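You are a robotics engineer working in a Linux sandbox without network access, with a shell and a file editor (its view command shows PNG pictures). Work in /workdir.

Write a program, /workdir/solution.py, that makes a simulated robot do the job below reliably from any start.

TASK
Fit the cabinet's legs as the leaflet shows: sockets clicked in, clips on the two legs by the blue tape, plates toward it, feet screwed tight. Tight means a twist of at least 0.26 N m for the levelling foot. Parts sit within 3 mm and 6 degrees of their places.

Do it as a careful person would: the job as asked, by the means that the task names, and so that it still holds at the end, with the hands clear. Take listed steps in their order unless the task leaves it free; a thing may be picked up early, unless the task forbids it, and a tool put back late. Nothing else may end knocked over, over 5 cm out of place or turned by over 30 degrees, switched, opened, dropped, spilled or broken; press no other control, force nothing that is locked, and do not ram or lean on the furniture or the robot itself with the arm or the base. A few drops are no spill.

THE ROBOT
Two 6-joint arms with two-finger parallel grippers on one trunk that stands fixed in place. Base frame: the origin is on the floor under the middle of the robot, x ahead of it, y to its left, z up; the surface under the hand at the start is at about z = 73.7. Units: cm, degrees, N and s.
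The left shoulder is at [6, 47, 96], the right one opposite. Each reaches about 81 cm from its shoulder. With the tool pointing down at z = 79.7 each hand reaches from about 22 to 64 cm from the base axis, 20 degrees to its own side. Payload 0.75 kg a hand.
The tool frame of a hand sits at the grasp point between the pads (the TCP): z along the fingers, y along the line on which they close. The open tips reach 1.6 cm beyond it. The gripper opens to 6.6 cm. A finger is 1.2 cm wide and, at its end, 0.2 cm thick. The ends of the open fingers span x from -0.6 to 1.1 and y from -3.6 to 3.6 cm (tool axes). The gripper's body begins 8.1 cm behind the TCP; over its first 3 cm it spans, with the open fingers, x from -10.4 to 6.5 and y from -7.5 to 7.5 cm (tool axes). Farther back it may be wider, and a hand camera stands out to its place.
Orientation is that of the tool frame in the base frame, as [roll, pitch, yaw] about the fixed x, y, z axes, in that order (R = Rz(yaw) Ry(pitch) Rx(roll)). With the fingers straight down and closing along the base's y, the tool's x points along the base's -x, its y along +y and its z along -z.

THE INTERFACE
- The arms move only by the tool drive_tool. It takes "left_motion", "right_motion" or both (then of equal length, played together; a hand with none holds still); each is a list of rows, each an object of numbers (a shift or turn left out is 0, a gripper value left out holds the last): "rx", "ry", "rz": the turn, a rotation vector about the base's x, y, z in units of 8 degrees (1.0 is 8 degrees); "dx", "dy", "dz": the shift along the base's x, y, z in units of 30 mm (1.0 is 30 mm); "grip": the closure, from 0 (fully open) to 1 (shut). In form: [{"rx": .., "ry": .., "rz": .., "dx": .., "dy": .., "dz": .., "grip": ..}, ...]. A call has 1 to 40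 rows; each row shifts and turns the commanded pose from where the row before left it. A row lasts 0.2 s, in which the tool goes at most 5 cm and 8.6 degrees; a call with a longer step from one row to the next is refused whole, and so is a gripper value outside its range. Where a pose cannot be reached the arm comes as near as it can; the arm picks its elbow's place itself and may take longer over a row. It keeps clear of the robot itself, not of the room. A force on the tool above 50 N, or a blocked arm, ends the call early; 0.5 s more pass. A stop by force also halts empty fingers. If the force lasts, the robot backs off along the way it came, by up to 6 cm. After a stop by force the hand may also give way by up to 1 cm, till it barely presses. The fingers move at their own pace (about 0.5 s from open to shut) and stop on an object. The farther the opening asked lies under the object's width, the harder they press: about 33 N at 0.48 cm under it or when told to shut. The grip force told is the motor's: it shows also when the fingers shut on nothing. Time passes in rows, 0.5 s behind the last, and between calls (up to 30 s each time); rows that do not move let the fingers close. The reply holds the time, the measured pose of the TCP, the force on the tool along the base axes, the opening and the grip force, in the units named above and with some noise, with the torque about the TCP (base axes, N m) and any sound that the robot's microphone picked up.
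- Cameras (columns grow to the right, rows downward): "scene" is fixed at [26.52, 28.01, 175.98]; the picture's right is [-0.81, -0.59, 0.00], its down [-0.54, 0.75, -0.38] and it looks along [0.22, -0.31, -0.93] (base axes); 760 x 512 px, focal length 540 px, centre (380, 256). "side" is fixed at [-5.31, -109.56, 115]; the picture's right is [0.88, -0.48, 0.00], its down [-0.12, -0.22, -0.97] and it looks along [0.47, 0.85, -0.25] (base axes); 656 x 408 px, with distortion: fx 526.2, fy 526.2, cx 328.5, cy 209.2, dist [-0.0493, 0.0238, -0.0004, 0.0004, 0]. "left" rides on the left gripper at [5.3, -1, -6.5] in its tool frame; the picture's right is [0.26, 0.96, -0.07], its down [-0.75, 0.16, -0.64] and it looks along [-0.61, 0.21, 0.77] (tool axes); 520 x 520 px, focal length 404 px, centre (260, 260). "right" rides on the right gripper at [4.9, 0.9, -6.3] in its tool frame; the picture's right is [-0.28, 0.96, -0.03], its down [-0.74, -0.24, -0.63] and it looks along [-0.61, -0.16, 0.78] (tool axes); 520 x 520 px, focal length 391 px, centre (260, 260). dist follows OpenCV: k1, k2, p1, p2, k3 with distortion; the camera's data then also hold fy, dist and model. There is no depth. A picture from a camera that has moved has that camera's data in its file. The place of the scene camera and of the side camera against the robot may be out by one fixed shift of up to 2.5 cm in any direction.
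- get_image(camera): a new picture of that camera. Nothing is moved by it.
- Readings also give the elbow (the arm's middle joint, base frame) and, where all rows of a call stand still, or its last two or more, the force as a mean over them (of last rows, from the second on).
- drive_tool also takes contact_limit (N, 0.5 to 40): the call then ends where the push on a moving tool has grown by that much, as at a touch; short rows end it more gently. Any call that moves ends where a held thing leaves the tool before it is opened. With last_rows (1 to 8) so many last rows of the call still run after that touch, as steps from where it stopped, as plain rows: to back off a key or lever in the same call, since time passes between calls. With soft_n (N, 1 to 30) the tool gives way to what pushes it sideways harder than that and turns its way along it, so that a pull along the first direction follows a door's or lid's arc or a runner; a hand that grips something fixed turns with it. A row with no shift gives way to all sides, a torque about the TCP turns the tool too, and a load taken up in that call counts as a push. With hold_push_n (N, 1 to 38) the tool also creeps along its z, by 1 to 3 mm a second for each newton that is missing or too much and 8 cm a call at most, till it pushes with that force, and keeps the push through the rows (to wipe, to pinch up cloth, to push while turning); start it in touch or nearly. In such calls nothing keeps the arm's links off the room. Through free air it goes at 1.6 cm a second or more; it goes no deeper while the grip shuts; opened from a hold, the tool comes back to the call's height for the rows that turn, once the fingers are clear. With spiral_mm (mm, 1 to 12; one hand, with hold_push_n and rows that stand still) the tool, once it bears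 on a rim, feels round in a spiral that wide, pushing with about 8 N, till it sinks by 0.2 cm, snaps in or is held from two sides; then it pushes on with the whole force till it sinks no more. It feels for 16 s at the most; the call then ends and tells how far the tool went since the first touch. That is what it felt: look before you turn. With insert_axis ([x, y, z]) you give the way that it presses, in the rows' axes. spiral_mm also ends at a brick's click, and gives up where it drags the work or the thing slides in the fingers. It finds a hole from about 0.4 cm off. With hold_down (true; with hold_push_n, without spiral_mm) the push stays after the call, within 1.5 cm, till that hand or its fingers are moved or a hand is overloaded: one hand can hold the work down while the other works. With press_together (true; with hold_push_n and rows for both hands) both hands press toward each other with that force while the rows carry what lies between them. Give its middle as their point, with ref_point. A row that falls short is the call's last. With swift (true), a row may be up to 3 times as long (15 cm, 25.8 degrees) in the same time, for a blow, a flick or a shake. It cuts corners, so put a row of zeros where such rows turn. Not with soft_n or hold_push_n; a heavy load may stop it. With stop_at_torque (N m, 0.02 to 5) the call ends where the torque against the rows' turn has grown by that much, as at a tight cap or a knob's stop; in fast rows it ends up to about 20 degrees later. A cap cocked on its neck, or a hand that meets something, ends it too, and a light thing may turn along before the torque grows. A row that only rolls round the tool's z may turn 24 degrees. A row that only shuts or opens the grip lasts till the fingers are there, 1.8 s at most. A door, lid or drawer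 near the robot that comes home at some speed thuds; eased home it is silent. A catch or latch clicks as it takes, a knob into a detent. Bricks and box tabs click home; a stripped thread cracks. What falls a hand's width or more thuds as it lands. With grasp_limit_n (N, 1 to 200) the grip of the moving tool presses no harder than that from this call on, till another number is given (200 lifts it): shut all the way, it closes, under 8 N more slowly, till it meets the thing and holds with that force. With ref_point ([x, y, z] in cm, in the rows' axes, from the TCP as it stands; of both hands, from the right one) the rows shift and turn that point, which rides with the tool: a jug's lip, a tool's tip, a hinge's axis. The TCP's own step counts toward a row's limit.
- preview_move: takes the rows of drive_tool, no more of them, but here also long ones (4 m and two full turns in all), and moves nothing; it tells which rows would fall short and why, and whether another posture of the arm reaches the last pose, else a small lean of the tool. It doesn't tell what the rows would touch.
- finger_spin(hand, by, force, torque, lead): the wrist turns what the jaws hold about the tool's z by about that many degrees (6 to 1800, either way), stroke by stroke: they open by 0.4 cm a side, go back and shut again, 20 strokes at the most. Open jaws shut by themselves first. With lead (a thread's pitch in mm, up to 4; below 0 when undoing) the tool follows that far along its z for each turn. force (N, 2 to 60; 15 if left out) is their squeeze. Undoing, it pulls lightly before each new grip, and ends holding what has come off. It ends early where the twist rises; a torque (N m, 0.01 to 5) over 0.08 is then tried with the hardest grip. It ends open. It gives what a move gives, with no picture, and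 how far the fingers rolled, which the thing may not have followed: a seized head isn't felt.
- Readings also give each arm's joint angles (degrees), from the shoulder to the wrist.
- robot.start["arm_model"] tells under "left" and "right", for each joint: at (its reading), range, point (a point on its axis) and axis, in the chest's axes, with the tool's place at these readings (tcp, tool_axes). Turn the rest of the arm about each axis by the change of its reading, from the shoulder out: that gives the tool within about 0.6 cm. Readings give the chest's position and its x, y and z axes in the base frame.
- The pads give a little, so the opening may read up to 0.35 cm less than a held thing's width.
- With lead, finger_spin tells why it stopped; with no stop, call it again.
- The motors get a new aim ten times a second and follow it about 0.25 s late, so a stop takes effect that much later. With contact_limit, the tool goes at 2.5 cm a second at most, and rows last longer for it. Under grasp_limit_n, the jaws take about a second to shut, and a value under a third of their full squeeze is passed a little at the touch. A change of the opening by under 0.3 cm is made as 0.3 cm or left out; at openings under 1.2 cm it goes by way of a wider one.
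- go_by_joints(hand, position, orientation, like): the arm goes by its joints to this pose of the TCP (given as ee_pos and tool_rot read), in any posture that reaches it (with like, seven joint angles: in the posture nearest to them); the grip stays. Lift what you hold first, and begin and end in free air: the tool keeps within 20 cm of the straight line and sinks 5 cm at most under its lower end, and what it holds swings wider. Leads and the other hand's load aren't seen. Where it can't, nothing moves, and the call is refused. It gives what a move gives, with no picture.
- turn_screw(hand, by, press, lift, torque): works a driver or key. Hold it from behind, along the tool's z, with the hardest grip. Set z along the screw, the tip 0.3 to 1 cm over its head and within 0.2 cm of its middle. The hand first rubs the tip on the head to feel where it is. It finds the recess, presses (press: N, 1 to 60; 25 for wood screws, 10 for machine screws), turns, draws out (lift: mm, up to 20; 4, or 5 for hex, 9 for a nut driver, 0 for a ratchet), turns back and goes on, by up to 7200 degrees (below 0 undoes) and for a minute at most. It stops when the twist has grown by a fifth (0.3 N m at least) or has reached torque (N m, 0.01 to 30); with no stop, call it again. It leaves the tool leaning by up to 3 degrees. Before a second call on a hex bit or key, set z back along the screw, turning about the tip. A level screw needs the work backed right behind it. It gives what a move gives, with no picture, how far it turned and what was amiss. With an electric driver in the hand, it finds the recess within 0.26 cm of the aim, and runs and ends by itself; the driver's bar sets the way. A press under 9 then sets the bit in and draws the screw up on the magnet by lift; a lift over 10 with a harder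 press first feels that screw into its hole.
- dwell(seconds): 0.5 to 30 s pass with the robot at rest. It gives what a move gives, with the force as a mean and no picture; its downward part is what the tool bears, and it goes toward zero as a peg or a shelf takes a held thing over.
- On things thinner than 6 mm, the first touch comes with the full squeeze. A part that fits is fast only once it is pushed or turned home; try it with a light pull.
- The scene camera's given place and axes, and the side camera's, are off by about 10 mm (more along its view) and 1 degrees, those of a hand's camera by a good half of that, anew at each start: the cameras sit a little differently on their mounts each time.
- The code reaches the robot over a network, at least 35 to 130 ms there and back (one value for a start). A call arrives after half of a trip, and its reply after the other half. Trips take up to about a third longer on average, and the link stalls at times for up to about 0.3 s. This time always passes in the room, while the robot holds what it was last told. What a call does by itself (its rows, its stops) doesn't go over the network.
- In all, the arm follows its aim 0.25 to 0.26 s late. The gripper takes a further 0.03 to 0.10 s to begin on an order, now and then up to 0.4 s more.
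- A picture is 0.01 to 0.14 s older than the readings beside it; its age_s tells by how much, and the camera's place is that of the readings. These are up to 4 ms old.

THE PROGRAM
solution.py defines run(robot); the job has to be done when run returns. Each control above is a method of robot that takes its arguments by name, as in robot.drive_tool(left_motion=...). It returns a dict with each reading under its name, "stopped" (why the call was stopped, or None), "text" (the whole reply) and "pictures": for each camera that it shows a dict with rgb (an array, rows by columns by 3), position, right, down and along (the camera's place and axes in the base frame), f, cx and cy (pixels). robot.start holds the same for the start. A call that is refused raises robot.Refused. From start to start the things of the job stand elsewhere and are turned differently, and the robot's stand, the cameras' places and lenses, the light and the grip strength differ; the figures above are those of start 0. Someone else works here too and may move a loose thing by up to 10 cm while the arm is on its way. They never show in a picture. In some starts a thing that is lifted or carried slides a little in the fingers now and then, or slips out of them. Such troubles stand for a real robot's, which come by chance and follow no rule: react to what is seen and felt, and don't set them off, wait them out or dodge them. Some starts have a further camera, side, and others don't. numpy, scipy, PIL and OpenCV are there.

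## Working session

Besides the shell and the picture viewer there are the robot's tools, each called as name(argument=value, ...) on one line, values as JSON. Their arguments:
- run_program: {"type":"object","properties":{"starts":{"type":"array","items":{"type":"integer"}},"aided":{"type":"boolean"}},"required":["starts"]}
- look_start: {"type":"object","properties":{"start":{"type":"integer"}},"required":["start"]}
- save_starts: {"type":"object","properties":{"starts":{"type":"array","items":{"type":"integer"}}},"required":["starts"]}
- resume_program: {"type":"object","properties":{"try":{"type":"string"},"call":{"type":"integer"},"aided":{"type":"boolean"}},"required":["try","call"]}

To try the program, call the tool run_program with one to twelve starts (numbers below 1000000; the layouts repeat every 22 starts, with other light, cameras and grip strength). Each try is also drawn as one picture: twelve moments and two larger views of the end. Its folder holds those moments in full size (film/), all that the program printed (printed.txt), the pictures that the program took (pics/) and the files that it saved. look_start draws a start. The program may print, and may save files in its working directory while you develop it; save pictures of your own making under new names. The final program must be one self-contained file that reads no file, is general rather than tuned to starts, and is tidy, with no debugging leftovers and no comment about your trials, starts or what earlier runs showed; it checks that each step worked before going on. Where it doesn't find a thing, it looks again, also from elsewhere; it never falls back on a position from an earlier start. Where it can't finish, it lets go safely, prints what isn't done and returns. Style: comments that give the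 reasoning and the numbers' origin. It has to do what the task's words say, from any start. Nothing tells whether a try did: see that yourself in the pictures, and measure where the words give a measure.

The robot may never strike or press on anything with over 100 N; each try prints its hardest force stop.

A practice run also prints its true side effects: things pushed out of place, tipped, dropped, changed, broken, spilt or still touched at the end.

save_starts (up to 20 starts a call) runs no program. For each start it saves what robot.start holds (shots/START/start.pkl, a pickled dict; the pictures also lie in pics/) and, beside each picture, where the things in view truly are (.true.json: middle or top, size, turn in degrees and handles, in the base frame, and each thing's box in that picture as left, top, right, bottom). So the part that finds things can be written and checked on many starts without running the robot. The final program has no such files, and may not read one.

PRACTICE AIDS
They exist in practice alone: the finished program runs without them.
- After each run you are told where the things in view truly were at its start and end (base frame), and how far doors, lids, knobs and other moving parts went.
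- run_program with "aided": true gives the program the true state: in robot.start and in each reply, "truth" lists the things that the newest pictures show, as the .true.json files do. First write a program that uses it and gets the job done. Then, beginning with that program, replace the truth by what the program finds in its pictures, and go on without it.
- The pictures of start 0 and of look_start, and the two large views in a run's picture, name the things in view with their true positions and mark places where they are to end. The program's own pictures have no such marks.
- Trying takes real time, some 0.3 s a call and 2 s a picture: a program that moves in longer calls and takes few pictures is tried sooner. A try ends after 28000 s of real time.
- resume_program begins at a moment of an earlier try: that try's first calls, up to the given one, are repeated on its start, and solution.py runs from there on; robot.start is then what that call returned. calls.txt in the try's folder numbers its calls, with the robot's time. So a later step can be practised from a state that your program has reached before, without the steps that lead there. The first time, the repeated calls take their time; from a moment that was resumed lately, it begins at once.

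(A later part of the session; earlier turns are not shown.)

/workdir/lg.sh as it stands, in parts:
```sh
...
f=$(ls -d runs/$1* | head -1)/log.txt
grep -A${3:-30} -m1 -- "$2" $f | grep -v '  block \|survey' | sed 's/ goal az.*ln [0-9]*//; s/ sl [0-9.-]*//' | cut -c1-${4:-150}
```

run_program(starts=[441,451,454])

```text
start 441: the program ran to its end; ended at 2032 s after 1261 calls; force stops 0; side effects: none; picture: runs/041_start441/film.png
truly, at the start (base frame, cm): cabinet floor panel middle [53.5, -4.0, 74.0], turned -122.0 degrees; cabinet leg middle [43.3, -31.7, 77.9], turned 87.0 degrees; kick board clip middle [43.9, 37.4, 74.0], turned -76.0 degrees; cabinet leg middle [50.9, -32.1, 77.9], turned 0.0 degrees; kick board clip middle [43.9, 23.7, 74.0], turned -144.0 degrees; cabinet leg middle [58.6, -32.5, 77.9], turned 87.0 degrees; cabinet leg middle [66.3, -32.9, 77.9], turned 87.0 degrees; leg socket middle [62.3, 39.4, 75.6], turned -126.0 degrees; levelling foot middle [42.8, -39.3, 75.1], turned -41.0 degrees; leg socket middle [57.4, 32.7, 75.6], turned -126.0 degrees; levelling foot middle [50.5, -39.7, 75.1], turned -113.0 degrees; leg socket middle [69.0, 34.5, 75.6], turned -126.0 degrees; levelling foot middle [58.2, -40.1, 75.1], turned -56.0 degrees; leg socket middle [64.1, 27.8, 75.6], turned -126.0 degrees; levelling foot middle [65.8, -40.5, 75.1], turned 76.0 degrees; leg block middle [54.5, -36.2, 74.2], turned -93.0 degrees
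truly, at the end (base frame, cm): cabinet floor panel middle [45.5, -5.1, 74.0], turned 99.0 degrees; cabinet leg middle [35.4, 6.0, 80.0], turned -81.0 degrees; kick board clip middle [55.9, -16.0, 78.2], turned 110.0 degrees; cabinet leg middle [55.6, -16.2, 80.0], turned -171.0 degrees; kick board clip middle [52.1, 8.6, 78.2], turned 103.0 degrees; cabinet leg middle [51.8, 8.5, 80.0], turned 9.0 degrees; cabinet leg middle [39.3, -18.7, 80.0], turned 9.0 degrees; leg socket middle [39.2, -18.8, 75.6], turned 99.0 degrees; levelling foot middle [42.7, -39.4, 75.1], turned -41.0 degrees; leg socket middle [55.7, -16.2, 75.6], turned 99.0 degrees; levelling foot middle [35.4, 6.0, 84.2], turned -77.0 degrees; leg socket middle [51.9, 8.5, 75.6], turned 99.0 degrees; levelling foot middle [51.8, 8.5, 84.2], turned 36.0 degrees; leg socket middle [35.4, 6.0, 75.6], turned 99.0 degrees; levelling foot middle [55.6, -16.2, 84.2], turned -160.0 degrees; leg block middle [54.4, -36.2, 74.2], turned -93.0 degrees
back right foot: the panel isn't where it was
front right foot: the panel isn't where it was
front right foot: the panel isn't where it was
back left foot: the right hand can't get at the foot
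back left foot: the right hand can't get at the foot
back left foot: the right hand can't get at the foot
back left foot: the right hand can't get at the foot
back left foot: the right hand can't get at the foot
back left foot: the right hand can't get at the foot
front left foot: the panel isn't where it was
front left foot: the panel isn't where it was
putting the panel back: the panel doesn't go all the way back
putting the panel back: the panel doesn't go all the way back
front left clip: the clip is out of reach
front left clip: the clip is out of reach

start 451: the program ran to its end; ended at 1611 s after 896 calls; force stops 0; side effects: none; picture: runs/041_start451/film.png
truly, at the start (base frame, cm): cabinet floor panel middle [50.8, 7.5, 74.8], turned -103.0 degrees; cabinet leg middle [40.1, -27.2, 79.2], turned 98.0 degrees; kick board clip middle [31.6, 45.1, 74.8], turned -54.0 degrees; cabinet leg middle [48.9, -26.0, 79.2], turned 98.0 degrees; kick board clip middle [35.3, 32.9, 74.8], turned -87.0 degrees; cabinet leg middle [57.6, -24.8, 79.2], turned -174.0 degrees; cabinet leg middle [66.4, -23.5, 79.2], turned 94.0 degrees; leg socket middle [47.7, 49.6, 76.5], turned 77.0 degrees; levelling foot middle [41.3, -35.8, 76.0], turned 48.0 degrees; leg socket middle [45.4, 40.2, 76.5], turned 77.0 degrees; levelling foot middle [50.1, -34.6, 76.0], turned -104.0 degrees; leg socket middle [57.0, 47.3, 76.5], turned 77.0 degrees; levelling foot middle [58.9, -33.4, 76.0], turned 81.0 degrees; leg socket middle [54.7, 38.0, 76.5], turned 77.0 degrees; levelling foot middle [67.6, -32.2, 76.0], turned 1.0 degrees; leg block middle [53.9, -29.8, 75.0], turned -82.0 degrees
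truly, at the end (base frame, cm): cabinet floor panel middle [47.6, 4.3, 74.8], turned -86.0 degrees; cabinet leg middle [58.1, -9.5, 81.6], turned 94.0 degrees; kick board clip middle [38.7, -10.8, 79.5], turned -85.0 degrees; cabinet leg middle [39.0, -10.7, 81.6], turned 94.0 degrees; kick board clip middle [36.8, 18.0, 79.5], turned -86.0 degrees; cabinet leg middle [37.2, 18.0, 81.6], turned -86.0 degrees; cabinet leg middle [56.2, 19.3, 81.6], turned 94.0 degrees; leg socket middle [39.0, -10.7, 76.5], turned 94.0 degrees; levelling foot middle [58.1, -9.5, 86.5], turned -148.0 degrees; leg socket middle [56.3, 19.3, 76.5], turned 94.0 degrees; levelling foot middle [39.0, -10.7, 86.5], turned 84.0 degrees; leg socket middle [58.1, -9.4, 76.5], turned 94.0 degrees; levelling foot middle [37.2, 18.0, 86.5], turned -135.0 degrees; leg socket middle [37.1, 18.1, 76.5], turned 94.0 degrees; levelling foot middle [56.2, 19.3, 86.5], turned -149.0 degrees; socket block middle [51.2, 43.9, 74.8], turned -104.0 degrees
All legs are fitted.

start 454: the program ran to its end; ended at 1550 s after 891 calls; force stops 0; side effects: none; picture: runs/041_start454/film.png
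truly, at the start (base frame, cm): cabinet floor panel middle [49.5, 10.9, 74.7], turned -96.0 degrees; cabinet leg middle [46.2, -16.9, 78.7], turned 67.0 degrees; kick board clip middle [37.3, 45.3, 74.7], turned -84.0 degrees; cabinet leg middle [53.6, -20.0, 78.7], turned 67.0 degrees; kick board clip middle [43.7, 40.0, 74.7], turned -119.0 degrees; cabinet leg middle [61.1, -23.1, 78.7], turned 71.0 degrees; cabinet leg middle [68.5, -26.1, 78.7], turned 154.0 degrees; leg socket middle [59.8, 52.1, 76.3], turned -100.0 degrees; levelling foot middle [43.2, -24.2, 75.9], turned 95.0 degrees; leg socket middle [58.3, 43.5, 76.3], turned -100.0 degrees; levelling foot middle [50.6, -27.3, 75.9], turned -125.0 degrees; leg socket middle [68.4, 50.6, 76.3], turned -100.0 degrees; levelling foot middle [58.0, -30.4, 75.9], turned -128.0 degrees; leg socket middle [66.9, 42.0, 76.3], turned -100.0 degrees; levelling foot middle [65.4, -33.5, 75.9], turned 111.0 degrees
truly, at the end (base frame, cm): cabinet floor panel middle [50.0, 7.9, 74.7], turned -104.0 degrees; cabinet leg middle [55.3, -6.8, 81.0], turned 76.0 degrees; kick board clip middle [44.1, 22.8, 79.1], turned -103.0 degrees; cabinet leg middle [38.4, -2.7, 81.0], turned 76.0 degrees; kick board clip middle [37.9, -2.5, 79.1], turned -104.0 degrees; cabinet leg middle [44.5, 22.7, 81.0], turned 166.0 degrees; cabinet leg middle [61.5, 18.6, 81.0], turned 166.0 degrees; leg socket middle [61.5, 18.6, 76.3], turned -104.0 degrees; levelling foot middle [44.5, 22.7, 85.4], turned 177.0 degrees; leg socket middle [44.6, 22.7, 76.3], turned -104.0 degrees; levelling foot middle [38.4, -2.7, 85.4], turned -17.0 degrees; leg socket middle [38.4, -2.7, 76.3], turned -104.0 degrees; levelling foot middle [55.3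, -6.8, 85.4], turned -39.0 degrees; leg socket middle [55.3, -6.9, 76.3], turned -104.0 degrees; levelling foot middle [61.5, 18.6, 85.4], turned -122.0 degrees
All legs are fitted.
```

```bash
cd /workdir && grep "stroke\|twists\|== .*foot\|survey" runs/041_start441/log.txt | sed -n '3,34p' | sed 's/ goal az.*ln [0-9]*//; s/ sl [0-9.-]*//; s/ r\[[^]]*\]//; s/ leg block.*//; s/ socket block.*//' | cut -c1-270; echo; sed -n '/== putting/,/== front left clip/p' runs/041_start451/log.txt | grep -v "  block" | sed 's/ leg block.*//; s/ socket block.*//' | cut -c1-150; grep -h "clip top" runs/041*/log.txt | cut -c14-50
```

```text
 736 #65 c497 == back right foot 0
 772 #67 c516   stroke 152.76 [45.82 -13.10 1.17] az -117 ln 1 Fz 2 Tz 0.14 gap 4.23 False
 793 #67 c522   stroke 317.69 [45.83 -13.04 0.86] az -121 ln 0 Fz 2 Tz 0.13 gap 4.26 False
 816 #67 c529   stroke 317.50 [45.83 -13.04 0.59] az -121 ln 0 Fz 6 Tz 0.14 gap 4.23 False
 838 #67 c536   stroke 317.52 [45.86 -12.92 0.34] az -121 ln 0 Fz 0 Tz 0.15 gap 4.23 False
 865 #67 c546   stroke 313.02 [45.83 -12.90 0.08] az -116 ln 0 Fz 9 Tz 0.11 gap 4.23 False
 901 #67 c557   stroke 235.50 [45.59 -12.74 -0.09] az -39 ln 0 Fz 3 Tz 0.04 gap 4.23 True
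 918 #68 c574   twists [0.12 0.17 0.23 0.23 0.31 0.36 0.51 0.50 0.51 0.59] az -172 ln 0 Fz 13 Tz 0.59 gap 4.26 off[-0.09 -0.04 -0.07]
 928 #69 c580 == back right foot 1
 942 #70 c591 survey 30.73 -6.00 panel[44.15 2.10 74.84] y-118 t0.0
 967 #71 c609   stroke 7.19 [44.76 -13.11 0.02] az 33 ln 0 Fz 1 Tz -0.05 gap 4.28 True
 981 #72 c623   twists [0.17 0.24 0.29 0.42 0.56 0.55 0.58 0.57] az -170 ln 0 Fz 11 Tz 0.57 gap 4.28 off[-0.12 -0.04 -0.03]
 991 #73 c629 == front right foot 0
1028 #75 c647   stroke 152.67 [31.13 -3.57 1.22] az -99 ln 1 Fz -0 Tz 0.11 gap 4.23 False
1051 #75 c655   stroke 317.90 [31.10 -3.51 0.98] az -102 ln 0 Fz 0 Tz 0.10 gap 4.23 False
1073 #75 c662   stroke 317.91 [31.15 -3.56 0.71] az -102 ln 0 Fz 3 Tz 0.17 gap 4.23 False
1093 #75 c670   stroke 317.90 [31.16 -3.50 0.47] az -102 ln 1 Fz 0 Tz 0.13 gap 4.26 False
1116 #75 c676   stroke 317.50 [31.12 -3.45 0.26] az -102 ln 1 Fz 4 Tz 0.09 gap 4.26 False
1144 #75 c684   stroke 214.92 [30.83 -3.37 0.08] az 1 ln 0 Fz 3 Tz -0.03 gap 4.26 True
1165 #76 c707   twists [0.20 0.18 0.30 0.33 0.46 0.38 0.45 0.54 0.46 0.57 0.40 0.56 0.42 0.40 0.53] az -158 ln 0 Fz 4 Tz 0.53 gap 4.26 off[-0.14 0.05 -0.08]
1175 #77 c713 == front right foot 1
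1188 #78 c723 survey 30.73 -6.00 panel[45.80 -1.32 74.84] y-139 t0.0
1210 #79 c738   stroke 3.64 [30.92 -3.25 -0.02] az 57 ln 1 Fz 4 Tz 0.01 gap 4.26 True
1229 #80 c760   twists [0.15 0.16 0.17 0.20 0.23 0.29 0.38 0.49 0.40 0.47 0.46 0.55 0.58 0.39 0.36 0.55] az -158 ln 0 Fz 11 Tz 0.55 gap 4.23 off[-0.10 0.02 -0.05]
1239 #81 c766 == front right foot 2
1253 #82 c777 survey 30.73 -6.00 panel[45.73 -3.30 74.84] y-146 t0.0
1276 #83 c792   stroke 4.26 [30.61 -3.39 0.00] az 56 ln 0 Fz 3 Tz -0.07 gap 4.28 True
1290 #84 c807   twists [0.18 0.24 0.33 0.37 0.38 0.55 0.47 0.50 0.49 0.51] az -153 ln 0 Fz 14 Tz 0.51 gap 4.28 off[-0.06 -0.01 -0.07]
1301 #85 c813 == back left foot 0
1301 #85 c813 == back left foot 1
1313 #86 c823 survey 30.73 -6.00 panel[45.52 -4.97 74.84] y-152 t0.0
1318 #87 c825 == back left foot 2

1427 #83 c814 == putting the panel back 0
1430 #84 c816 survey 27.69 4.40 panel[38.90 4.64 75.60] y-91 t0.0
1430 #84 c816   shove 90 11.00 left (-10, -10)
1435 #85 c818   panel sup 1.00/20 sup 1.00/16 [0.03 -0.03 0.01 0.06 0.06 -0.01] panel[38.88 4.61 75.62] y-91 t0.1
1465 #85 c825   shoved l[29.26 2.49 76.03] az -3 ln 13 sl 6.2 Fz 14 Tz 0.72 gap 6.61 off[-4.85 -2.18 0.31] goal az -1 ln 10
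1472 #86 c829 survey 27.69 4.40 panel[45.61 2.69 75.60] y-89 t0.0
1472 #86 c829   shove 180 5.00 right (0, 0)
1477 #87 c831   panel sup 1.00/43 sup 1.00/15 sup 1.00/24 sup 1.00/29 [0.00 0.06 -0.00 -0.05 0.09 0.09] panel[45.67 2.69 75.60] y-89 t0.1
1495 #87 c837   shoved r[47.07 -16.73 75.80] az 91 ln 3 sl 7.2 Fz 16 Tz 0.95 gap 6.61 off[1.14 -3.54 0.10] goal az 91 ln 0
1501 #88 c841 survey 27.69 4.40 panel[46.13 4.15 75.60] y-88 t0.0
1501 #88 c841   shove 90 4.00 left (0, 0)
1506 #89 c843   panel sup 1.00/78 sup 1.00/42 [-0.00 -0.03 0.02 -0.06 -0.04 -0.06] panel[46.10 4.15 75.63] y-88 t0.1
1520 #89 c847   shoved l[30.45 3.28 75.78] az 2 ln 4 sl 7.8 Fz 20 Tz 1.21 gap 6.61 off[-3.59 -0.38 0.01] goal az 2 ln 0
1527 #90 c851 survey 27.69 4.40 panel[46.57 3.93 75.60] y-87 t0.0
1527 #90 c851   shove 180 3.50 right (0, 0)
1532 #91 c853   panel sup 1.00/77 sup 1.00/18 sup 1.00/28 sup 1.00/26 [0.02 0.04 0.03 -0.00 -0.01 0.09] panel[46.61 3.91 75.63] y-87 t0.0
1544 #91 c856   shoved r[48.06 -16.36 75.79] az 93 ln 3 sl 6.2 Fz 15 Tz 0.82 gap 6.61 off[0.58 -2.91 0.03] goal az 93 ln 0
1551 #92 c860 survey 27.69 4.40 panel[46.76 4.45 75.60] y-86 t0.0
1551 #92 c860 == front left clip 0
   clip top sup 0.78/23 [0.06 -0.08 -
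2   clip top sup 0.63/27 [-0.02 -0.03
   clip top sup 0.73/52 [-0.01 -0.12 
   clip top sup 0.88/50 [0.03 0.07 0.
   clip top sup 0.64/47 [0.08 -0.10 -
   clip top sup 0.82/57 [0.05 -0.01 -
```

```bash
cd /workdir && cat src/80_job.py
```

```text
# ---------------------------------------------------------------------------
# The job
# ---------------------------------------------------------------------------

PITCH = 0.3  # of the foot's thread, cm a turn
# Twists as read at the wrist (N m). BARELY_TIGHT is the 0.26 asked for, the wrist's own friction (up to 0.19)
# and a little more. A foot takes up to 0.56 over its last 20 degrees; TIGHT shows that it has come to its stop.
BARELY_TIGHT, TIGHT = 0.48, 0.62
# N, down on a foot that is nearly home; by its own weight alone, the panel may turn at 0.5 N m.
HOLD_DOWN = 12.0
PLUMB_REACH = 56.5  # from the shoulder, at which a plumb hand can still turn a foot
MOST_TURN = 24  # of the panel, which keeps this turn; a thing may end turned by 30 degrees
NEAR_HOME = 3.4  # how near the panel is put back to where it lay; a thing may end 5 cm out of place
FRONT = ("front left", "front right")


class Job(Hands):
    def __init__(self, robot):
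        super().__init__(robot)
        self.home = None  # the panel's pose at the start

    # Sliding the panel

    def stretch(self, poses):
        """How far the corners lie from their arms' shoulders at these panel poses, at the worst."""
        spans = [(poses @ self.seat("socket", corner))[..., :2, 3] - self.arm_for(corner).shoulder[:2]
                 for corner in CORNERS]
        return norm(spans, axis=-1).max(axis=0)

    def free_way(self, start, goal, margin):
        """Whether the panel can slide straight from start to goal without coming near anything."""
        rims = [along(slab(block.pose, *BOARDS[name][:2] * self.scale), 0.5)[0] for name, block in self.blocks.items()]
        rims += [body for part in self.loose if self.panel.outside(part.place) > 0 for body in part.bodies]
        points = np.vstack(rims + [np.zeros((1, 3))])
        gaps = [self.panel.at(between(start, goal, share)).outside(points).min() for share in np.linspace(0, 1, 9)]
        return min(gaps) > min(margin, gaps[0] - 0.2)

    def effort(self, poses, start):
        """How far the panel's corners move between start and these poses, at the most."""
        corners = np.c_[slab(np.eye(4), *PANEL[:2] * self.scale), np.ones(4)].T
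        return norm((poses - start) @ corners, axis=-2).max(axis=-1)

    def inside_edge(self, poses, points):
        """How far these points of the panel are on the table's side of its edge, at the least."""
        return np.min([(inv(self.edge) @ poses @ frame(point))[:, 0, 3] for point in points], axis=0)

    def from_home(self, poses):
        return norm((poses - self.home)[..., :3, 3], axis=-1)

    def pushed_home(self, start, azimuth, margin):
        """Where a straight push toward this azimuth of the panel had best end. The push from the front
        also has to bring its corners back over the table."""
        poses = np.array([start @ frame(toward(azimuth) * length) for length in np.arange(0, 24, 0.5)])
        costs = self.from_home(poses)
        if azimuth == 90:
            costs += 2 * np.maximum(0.5 - self.inside_edge(poses, slab(np.eye(4), *PANEL[:2] * self.scale)), 0)
        return next(poses[i] for i in np.argsort(costs) if self.free_way(start, poses[i], margin))

    def near_pose(self):
        """Where the corners are best in reach. A place from which one straight push brings the panel
        home again is worth 3 cm of reach."""
        poses = np.array([shifted(turned(self.home, self.home[:3, 3], turn), shift)
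                          for turn in range(-MOST_TURN, MOST_TURN + 1, 3) for shift in grid(24, 1.0)])
        # The front holes, where the pressing is done, stay over the table.
        poses = poses[self.inside_edge(poses, [self.seat("socket", corner)[:3, 3] for corner in FRONT]) > 0.5]
        costs = np.maximum(self.stretch(poses), PLUMB_REACH - 1) + 0.05 * self.effort(poses, self.panel.pose)
        least, best = self.stretch(self.panel.pose), self.panel.pose
        for i in np.argsort(costs):
            if costs[i] < least and self.free_way(self.panel.pose, poses[i], 1.1):
                cost = costs[i] + 3 * (self.from_home(self.pushed_home(poses[i], 90, 0.7)) > NEAR_HOME)
                if cost < least:
                    least, best = cost, poses[i]
        log("slide", to_six(self.panel.pose), to_six(best), self.stretch(best))  #DEV
        return best

    def draw_near(self):
        """The back corners lie up to 76 cm from the shoulders, too far to work at; so both hands
        draw the panel in by its front sockets."""
        self.survey()
        goal, holds = self.near_pose(), []
        if self.stretch(self.panel.pose) < max(self.stretch(goal) + 1, PLUMB_REACH):
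            return
        for arm, corner in zip(self.arms, FRONT):
            poses = grasps(self.stack(corner)["socket"])
            # Square to the panel, the two hands (15 cm wide, 25 cm apart) are clear of each other.
            skew = np.abs(poses[:, :3, 1] @ self.panel.pose[:3, 1])
            costs = np.where(skew < 0.3, arm.strain(poses) + arm.strain(goal @ inv(self.panel.pose) @ poses), np.inf)
            if np.isinf(costs.min()):
                raise Trouble("the panel is out of reach")
            self.fly(arm, raised(poses[costs.argmin()], 6.0), OPENING)
            self.see_panel(self.view(arm))
            socket = self.stack(corner)["socket"]
            self.take_hold(arm, socket, grasps(socket, poses[costs.argmin()]))
            arm.relax()
            holds.append(inv(self.panel.pose) @ arm.tool)
        start, aim = self.panel.pose, goal
        for _ in range(3):  # the soft arms trail by a centimetre or two, so what is left is added on
            count = int(min(self.effort(aim, start) / 0.8 + 3, 40))
            way = [between(start, aim, share) for share in np.linspace(0, 1, count)]
            rows = [arm.rows(arm.track([pose @ hold for pose in way], 1.5)) for arm, hold in zip(self.arms, holds)]
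            if self.link.call("drive_tool", left_motion=rows[0], right_motion=rows[1])["stopped"]:
                self.arms[0].command = self.arms[1].command = None
                raise Stopped("the panel doesn't slide")
            left, right = (arm.tool[:3, 3] for arm in self.arms)
            yaw = heading(right - left) - heading((holds[1] - holds[0])[:3, 3])
            self.note_panel(upright((left + right - rot_z(yaw) @ (holds[0] + holds[1])[:3, 3]) / 2, yaw))
            log("  slid", to_six(inv(goal) @ self.panel.pose), *self.arms)  #DEV
            left_over = self.effort(self.panel.pose, goal)
            if left_over < 0.6:
                break
            start, aim = aim, between(aim, goal @ inv(self.panel.pose) @ aim, min(1, 2 / left_over))
        for arm in self.arms:
            arm.relax()
        for arm in self.arms:
            self.let_go(arm)

    def put_back(self):
        """Pushes the panel back by its edges. A pull on the legs would lever their sockets out."""
        self.survey()
        for azimuth in (90, 0, 180) * 2:  # a block may be in the way of one push until another is made
            far = self.from_home(self.panel.pose) > 4.6
            length = norm((self.pushed_home(self.panel.pose, azimuth, 0.5) - self.panel.pose)[:3, 3])
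            # A push from the side tends to turn the clips, so it is made only if needed.
            if (far and length > 0.9 or azimuth == 90 and length > 1.9) and self.shove(azimuth, length):
                self.survey()
        if self.from_home(self.panel.pose) > 5:
            raise Trouble("the panel doesn't go all the way back")

    def shove(self, azimuth, length):
        """Pushes on the middle of an edge, if a hand gets there. With both open fingers bearing, it goes straight."""
        ahead, size = toward(azimuth), PANEL * self.scale
        edge = -ahead * (np.abs(ahead) @ size + 0.6) - UP * (size[2] - 0.3)  # a pushing hand rides 0.4 cm high

        def way(panel, first_lean, last_lean):
            return np.array([panel @ frame(edge + ahead * go, leaning(azimuth, lean)) @ frame(-UP * FINGER_REACH)
                             for go, lean in np.linspace((-0.8, first_lean), (length, last_lean), 6)])

        offers = [(np.inf, None, None)]
        for arm, leans in itertools.product(self.arms, itertools.product(range(-20, 41, 5), repeat=2)):
            poses = way(self.panel.pose, *leans)
            touching = [poses[0], shifted(poses[-1], -length * self.panel.pose[:3, :3] @ ahead)]
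            cost = arm.strain(poses).max() + abs(leans[1] - leans[0]) / 20
            if np.isfinite(cost):
                room = min(self.room(pose, OPENING, self.panel.place - 5 * UP) for pose in touching)
                offers.append((cost + 4 * max(1 - room, 0) if room > 0.25 else np.inf, arm, leans))
        cost, arm, leans = min(offers, key=lambda offer: offer[0])
        if np.isinf(cost):
            return False
        log("  shove", azimuth, length, arm.side, leans)  #DEV
        self.travel(arm, raised(way(self.panel.pose, *leans)[0], 8.0), OPENING)
        poses = way(self.see_panel(self.view(arm)), *leans)
        arm.move(poses[0], pace=1.5)
        arm.settle(poses[0], 0.1, tries=3)
        # It slides at about 5 N. Faster than 0.5 cm a second it chatters, which turns the clips.
        arm.play(arm.track(arm.path(poses[1:], 0.1), 3.0, self.panel.pose[:3, :3] @ ahead))
        log("  shoved", arm, poses[-1])  #DEV
        arm.relax()
        here = shifted(arm.tool, -self.panel.pose[:3, :3] @ ahead)
        arm.move(here, raised(here, 3.0), pace=1.0)
        self.note_panel(self.panel.pose @ frame(ahead * length))
        return True

    # Screwing

    @staticmethod
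    def swing(arm, pose, axis, sense):
        """How far the hand can carry on round a plumb axis from this pose. The wrist's stop is at 175 degrees."""
        angles = np.arange(0, 330, 4.0)
        twist = arm.wound(pose, axis) + sense * angles
        possible = np.isfinite(arm.strain(np.array([turned(pose, axis, sense * a) for a in angles]), 180))
        return angles[max(np.argmin(possible & (sense * twist < 160)) - 1, 0)]

    def best_stroke(self, arm, foot):
        """The grasp from which the longest stroke begins, and its length.

        Out of plumb reach, a leaning hand circles the foot."""
        best = None, 20
        for lean in (0, 10, 15, 20, 25, 30, 35):
            middle = raised(grasps(foot, frame(axes=leaning(arm.outward(foot.place), lean))), -0.3)
            half = min(self.swing(arm, middle, foot.place, sense) for sense in (1, -1))
            half = half if lean == 0 else min(half, 60)
            if 2 * half > best[1] + 8:
                best = turned(middle, foot.place, half), 2 * half
        if best[0] is None:
            raise Trouble("the foot is out of reach")
        return best

    def stroke(self, arm, foot, length, seat_level):
        """One clockwise stroke with the foot in the fingers. It ends early, and tells so, where the twist rises."""
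        start, lead, angles = arm.tool, PITCH * self.scale / 360, [3.0]
        while angles[-1] < length:
            # The stop comes 0.25 s late and the twist grows by 0.15 N m a degree, so the end is taken slowly.
            angles.append(angles[-1] + (7.5 if foot.place[2] - seat_level - angles[-1] * lead > 0.22 else 3.0))
        poses, met = [raised(turned(start, foot.place, -angle), -angle * lead) for angle in angles], False
        while poses and not met:
            near = foot.place[2] + (poses[:22][-1] - start)[2, 3] < seat_level + 0.22
            try:
                arm.play(arm.track(poses[:22], HOLD_DOWN if near else 3.0), stop_at_torque=0.2)
                poses, met = poses[22:], arm.twist > 0.3  # a rise in a call's last moment doesn't stop it
            except Stopped:
                met = True
        foot.pose = shifted(foot.pose, carry(arm.tool @ inv(start), foot.place) - foot.place)
        log("  stroke", (heading(start[:3, 1]) - heading(arm.tool[:3, 1]) + 10) % 360 - 10, foot.place - [0, 0, seat_level], arm, met)  #DEV
        return met

    def turn_back(self, arm, foot):
        """Opens, swings back round the foot to where a stroke begins, shuts, and tells its length."""
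        if arm.command is None:
            arm.set_grip(OPENING)
            arm.jump(arm.tool)
        else:
            arm.relax()
            arm.set_grip(OPENING)
        here, (start, length) = arm.tool, self.best_stroke(arm, foot)
        back = arm.wound(start, foot.place) - arm.wound(here, foot.place)
        way = [turned(between(here, turned(start, foot.place, -back), min(3 * share, 1)), foot.place, back * share)
               for share in np.linspace(0, 1, int(abs(back) / 16) + 3)]
        arm.play(arm.track(way + [start]), swift=True)
        arm.settle(start, 0.08, tries=3)
        self.shut_on(arm, foot)
        return length

    def twist_tight(self, arm, foot):
        """Turns on by single degrees, and tells whether the foot got tight."""
        start, twists, tight = arm.tool, [], False
        while not tight and len(twists) < 36 and self.holds(arm, foot):
            arm.play(arm.track([turned(start, foot.place, -len(twists) - 1)], HOLD_DOWN))
            twists.append(arm.twist)
            if twists[-1] >= BARELY_TIGHT:  # that has to do if the pads slip, or the panel turns along
                firm = np.sum(np.array(twists) >= BARELY_TIGHT)
                tight = twists[-1] >= TIGHT or firm > 20 or firm % 4 == 0 and self.panel_has_turned()
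        log("  twists", np.array(twists), arm, start)  #DEV
        # The twist has jammed the tenon in its socket; back in the middle of its play, the leg stands free.
        here = arm.tool
        arm.play(arm.track([turned(here, foot.place, angle) for angle in (1.5, 3.0, 4.0)], 6.0))
        return tight

    def screw(self, arm, corner):
        """Screws down the foot that the fingers are shut on, stroke by stroke, until it is tight."""
        foot = self.stack(corner)["foot"]
        axis = carry(self.panel.pose, self.seat("foot", corner)[:3, 3])
        length = self.swing(arm, arm.tool, foot.place, -1)
        turns = (foot.place[2] - axis[2]) / (PITCH * self.scale) + 2  # it can't take more
        while turns > 0:
            turns -= length / 360
            met = self.stroke(arm, foot, length, axis[2])
            if not self.holds(arm, foot):
                break
            axis[:2] += 0.5 * (foot.place - axis)[:2]  # the panel may creep
            foot.pose = upright([*axis[:2], max(foot.place[2], axis[2] - 0.1)], 0)
            self.fitted[corner]["foot"] = foot.at(inv(self.panel.pose) @ foot.pose)
            length = self.turn_back(arm, foot)
            if met and self.twist_tight(arm, foot):
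                return
        raise Trouble("the foot doesn't get tight")

    # The steps

    def fetch(self, kind, corner):
        """Gets a part of this kind into the hand that serves the corner."""
        arm = self.arm_for(corner)
        goal = Thing(self.shapes[kind], self.panel.pose @ self.seat(kind, corner))
        parts = [self.stand_up(part) for part in [p for p in self.loose if p.kind == kind] or [self.search(kind)]]
        cost, part = min(((self.best_grasp(arm, part, goal)[0], part) for part in parts), key=lambda pair: pair[0])
        if cost > 9:  # as much as a lean of 35 degrees at both ends
            givers = [self.nearer_arm(part.place) for part in parts]
            offers = [(self.best_grasp(giver, part)[0], giver, part) for giver, part in zip(givers, parts)]
            # The awkward ones are handed over; that leaves the easy ones for the arm that fits them itself.
            cost, giver, part = min(offers, key=lambda offer: abs(offer[0] - 3.5))
            if np.isinf(cost):
                raise Trouble(f"no {kind} is within reach")
            part = self.hand_over(giver, part, arm, goal)
        self.pick(arm, part, goal)

    def sits(self, arm, kind, corner):
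        """Looks whether a part sits as it should; if it can be, from where it would be taken hold of again."""
        cost, grasp = self.second_grasp(arm, kind, corner)
        axes = grasp[:3, :3] if np.isfinite(cost) else leaning(arm.outward(grasp[:3, 3]), 0)
        x, y, z, tilt, turn = self.check_seat(arm, kind, corner, axes)
        if kind == "socket":
            return self.clicked()
        # The task allows 0.3 cm and 6 degrees. Sideways, a part that is down is held more closely than it is seen.
        return norm([x, y]) < 1.2 and z < 0.3 and tilt < 3.5 and abs(turn) < 3.5

    def second_grasp(self, arm, kind, corner):
        part = self.stack(corner)[kind]
        # Under a foot, which is wider, the fingers have to come in aslant.
        least = 32 if kind != "foot" and "foot" in self.fitted[corner] else 0
        later = np.repeat(np.where(LEANS < least, np.inf, 0), len(AZIMUTHS))
        return self.best_grasp(arm, part, part.at(self.panel.pose @ self.seat(kind, corner)), later)

    def straighten(self, arm, kind, corner):
        """Works a part that sits high, askew or turned down onto its seat."""
        part, (cost, grasp) = self.stack(corner)[kind], self.second_grasp(arm, kind, corner)
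        if np.isinf(cost):
            raise Trouble(f"the {kind} is out of reach")
        self.travel(arm, raised(grasp, 6.0), OPENING)
        try:
            self.take_hold(arm, part, grasp)
        except Missing:
            del self.fitted[corner][kind]
            raise
        arm.relax()
        seat = self.panel.pose @ self.seat(kind, corner)
        seat = upright([*part.place[:2], seat[2, 3]], yaw_of(seat if kind == "clip" else part.pose))
        arm.load, height = Thing(part.shape, inv(arm.tool) @ part.pose, sunk=False), part.place[2] - seat[2, 3]
        if kind != "foot" and height > self.way_in(kind) - 0.35:  # it only stands on its hole
            del self.fitted[corner][kind]
            arm.move(raised(arm.tool, 2.5), pace=0.6)
            self.insert(arm, corner)
            return
        try:
            tool = raised(seat, height) @ inv(arm.load.pose)
            arm.move(tool, pace=0.2)
            self.wiggle(arm, tool, 0.1, 1.5, 4.0)
            if kind == "foot":  # if it is high because its socket has come up, this clicks that in again
                for force in (12, 22, 32):
                    arm.push(arm.tool, force)
                arm.relax()
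            else:
                self.press_home(arm, raised(seat, self.way_in(kind)) @ inv(arm.load.pose), firmly=True)
        finally:
            self.leave_load(arm, corner)

    def fit(self, kind, corner):
        """Fits a part, or puts right the one that is there."""
        if self.setbacks and kind not in self.fitted[corner]:  # someone may have moved the loose parts under it
            for under in ("leg", "clip"):
                if (under, corner) in PLAN[:PLAN.index((kind, corner))]:
                    self.fit(under, corner)
        arm, self.link.heard = self.arm_for(corner), self.link.heard if kind == "socket" else ""
        # That a foot is tight doesn't show, so it is always tried.
        right = kind in self.fitted[corner] and self.sits(arm, kind, corner) and kind != "foot"
        for _ in range(3):
            if right:
                break
            self.done.discard((kind, corner))
            if kind in self.fitted[corner]:
                self.straighten(arm, kind, corner)
            else:
                self.fetch(kind, corner)
                self.insert(arm, corner)
            if kind == "foot":
                self.screw(arm, corner)
            self.let_go(arm)
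            right = self.sits(arm, kind, corner)
        if not right:
            raise Trouble(f"the {kind} doesn't sit right")
        self.fitted[corner][kind].pose = self.seat(kind, corner)
        self.done.add((kind, corner))

    def recover(self):
        """After any trouble: frees the hands, looks at everything anew, sets down what they hold,
        and stands up what they have lost."""
        lost = []
        for arm in self.arms:
            if arm.command is not None:
                arm.relax()
            if not arm.load:
                arm.set_grip(OPENING)
            arm.back_off()
            if arm.load and arm.empty:
                lost.append((arm.load.kind, arm.tool[:3, 3]))
                arm.load = None
        if self.panel:
            self.survey()
        for arm in self.arms:
            if arm.load:
                self.unload(arm)
        for kind, place in lost:
            if self.missing(kind) > 0:
                self.stand_up(self.search(kind, place))

    def attempt(self, what, action, *arguments, tries=4):
        """Does a step, again after trouble. Tells whether it worked."""
        for _ in range(tries):
            log("==", what, _)  #DEV
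            try:
                if self.setbacks:
                    self.recover()
                action(*arguments)
                self.setbacks = 0
                return True
            except (Trouble, self.link.robot.Refused, ValueError) as trouble:  # the last from a fit with no data
                print(f"{what}: {trouble}")
                self.setbacks += 1
        return False

    def work(self):
        for arm in self.arms:
            arm.jump(arm.tool)
        if self.attempt("calibrating", self.calibrate) and self.attempt("looking round", self.survey):
            self.home = self.panel.pose
            self.assemble()

    def assemble(self):
        for kind, corner in PLAN:
            if (kind, corner) in self.done:  #DEV
                continue  #DEV
            if kind != "socket" and ("socket" if kind == "leg" else "leg", corner) not in self.done:
                continue
            if (kind, corner) == PLAN[2] and self.done >= set(PLAN[:2]):
                self.attempt("drawing the panel near", self.draw_near)
            self.attempt(f"{corner} {kind}", self.fit, kind, corner, tries=6)
        self.attempt("putting the panel back", self.put_back, tries=2)
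        for corner in FRONT:  # the clips are loose on their legs, and may have turned since
            if ("clip", corner) in self.done:
                self.attempt(f"{corner} clip", self.fit, "clip", corner)


# The front sockets come first, as they are the handles for sliding the panel. Otherwise each
# step begins on the side where its parts lie, and at the back, so that the hand needn't reach over.
PLAN = ([("socket", corner) for corner in CORNERS]
        + [("leg", corner) for corner in ("back right", "front right", "back left", "front left")]
        + [("clip", corner) for corner in FRONT]
        + [("foot", corner) for corner in ("back right", "front right", "back left", "front left")])


def run(robot):
    job = Job(robot)
    job.work()
    job.attempt("clearing the hands", job.park, tries=2)
    undone = [f"{corner} {kind}" for kind, corner in PLAN if (kind, corner) not in job.done]
    print("Not done: " + ", ".join(undone) if undone else "All legs are fitted.")
```

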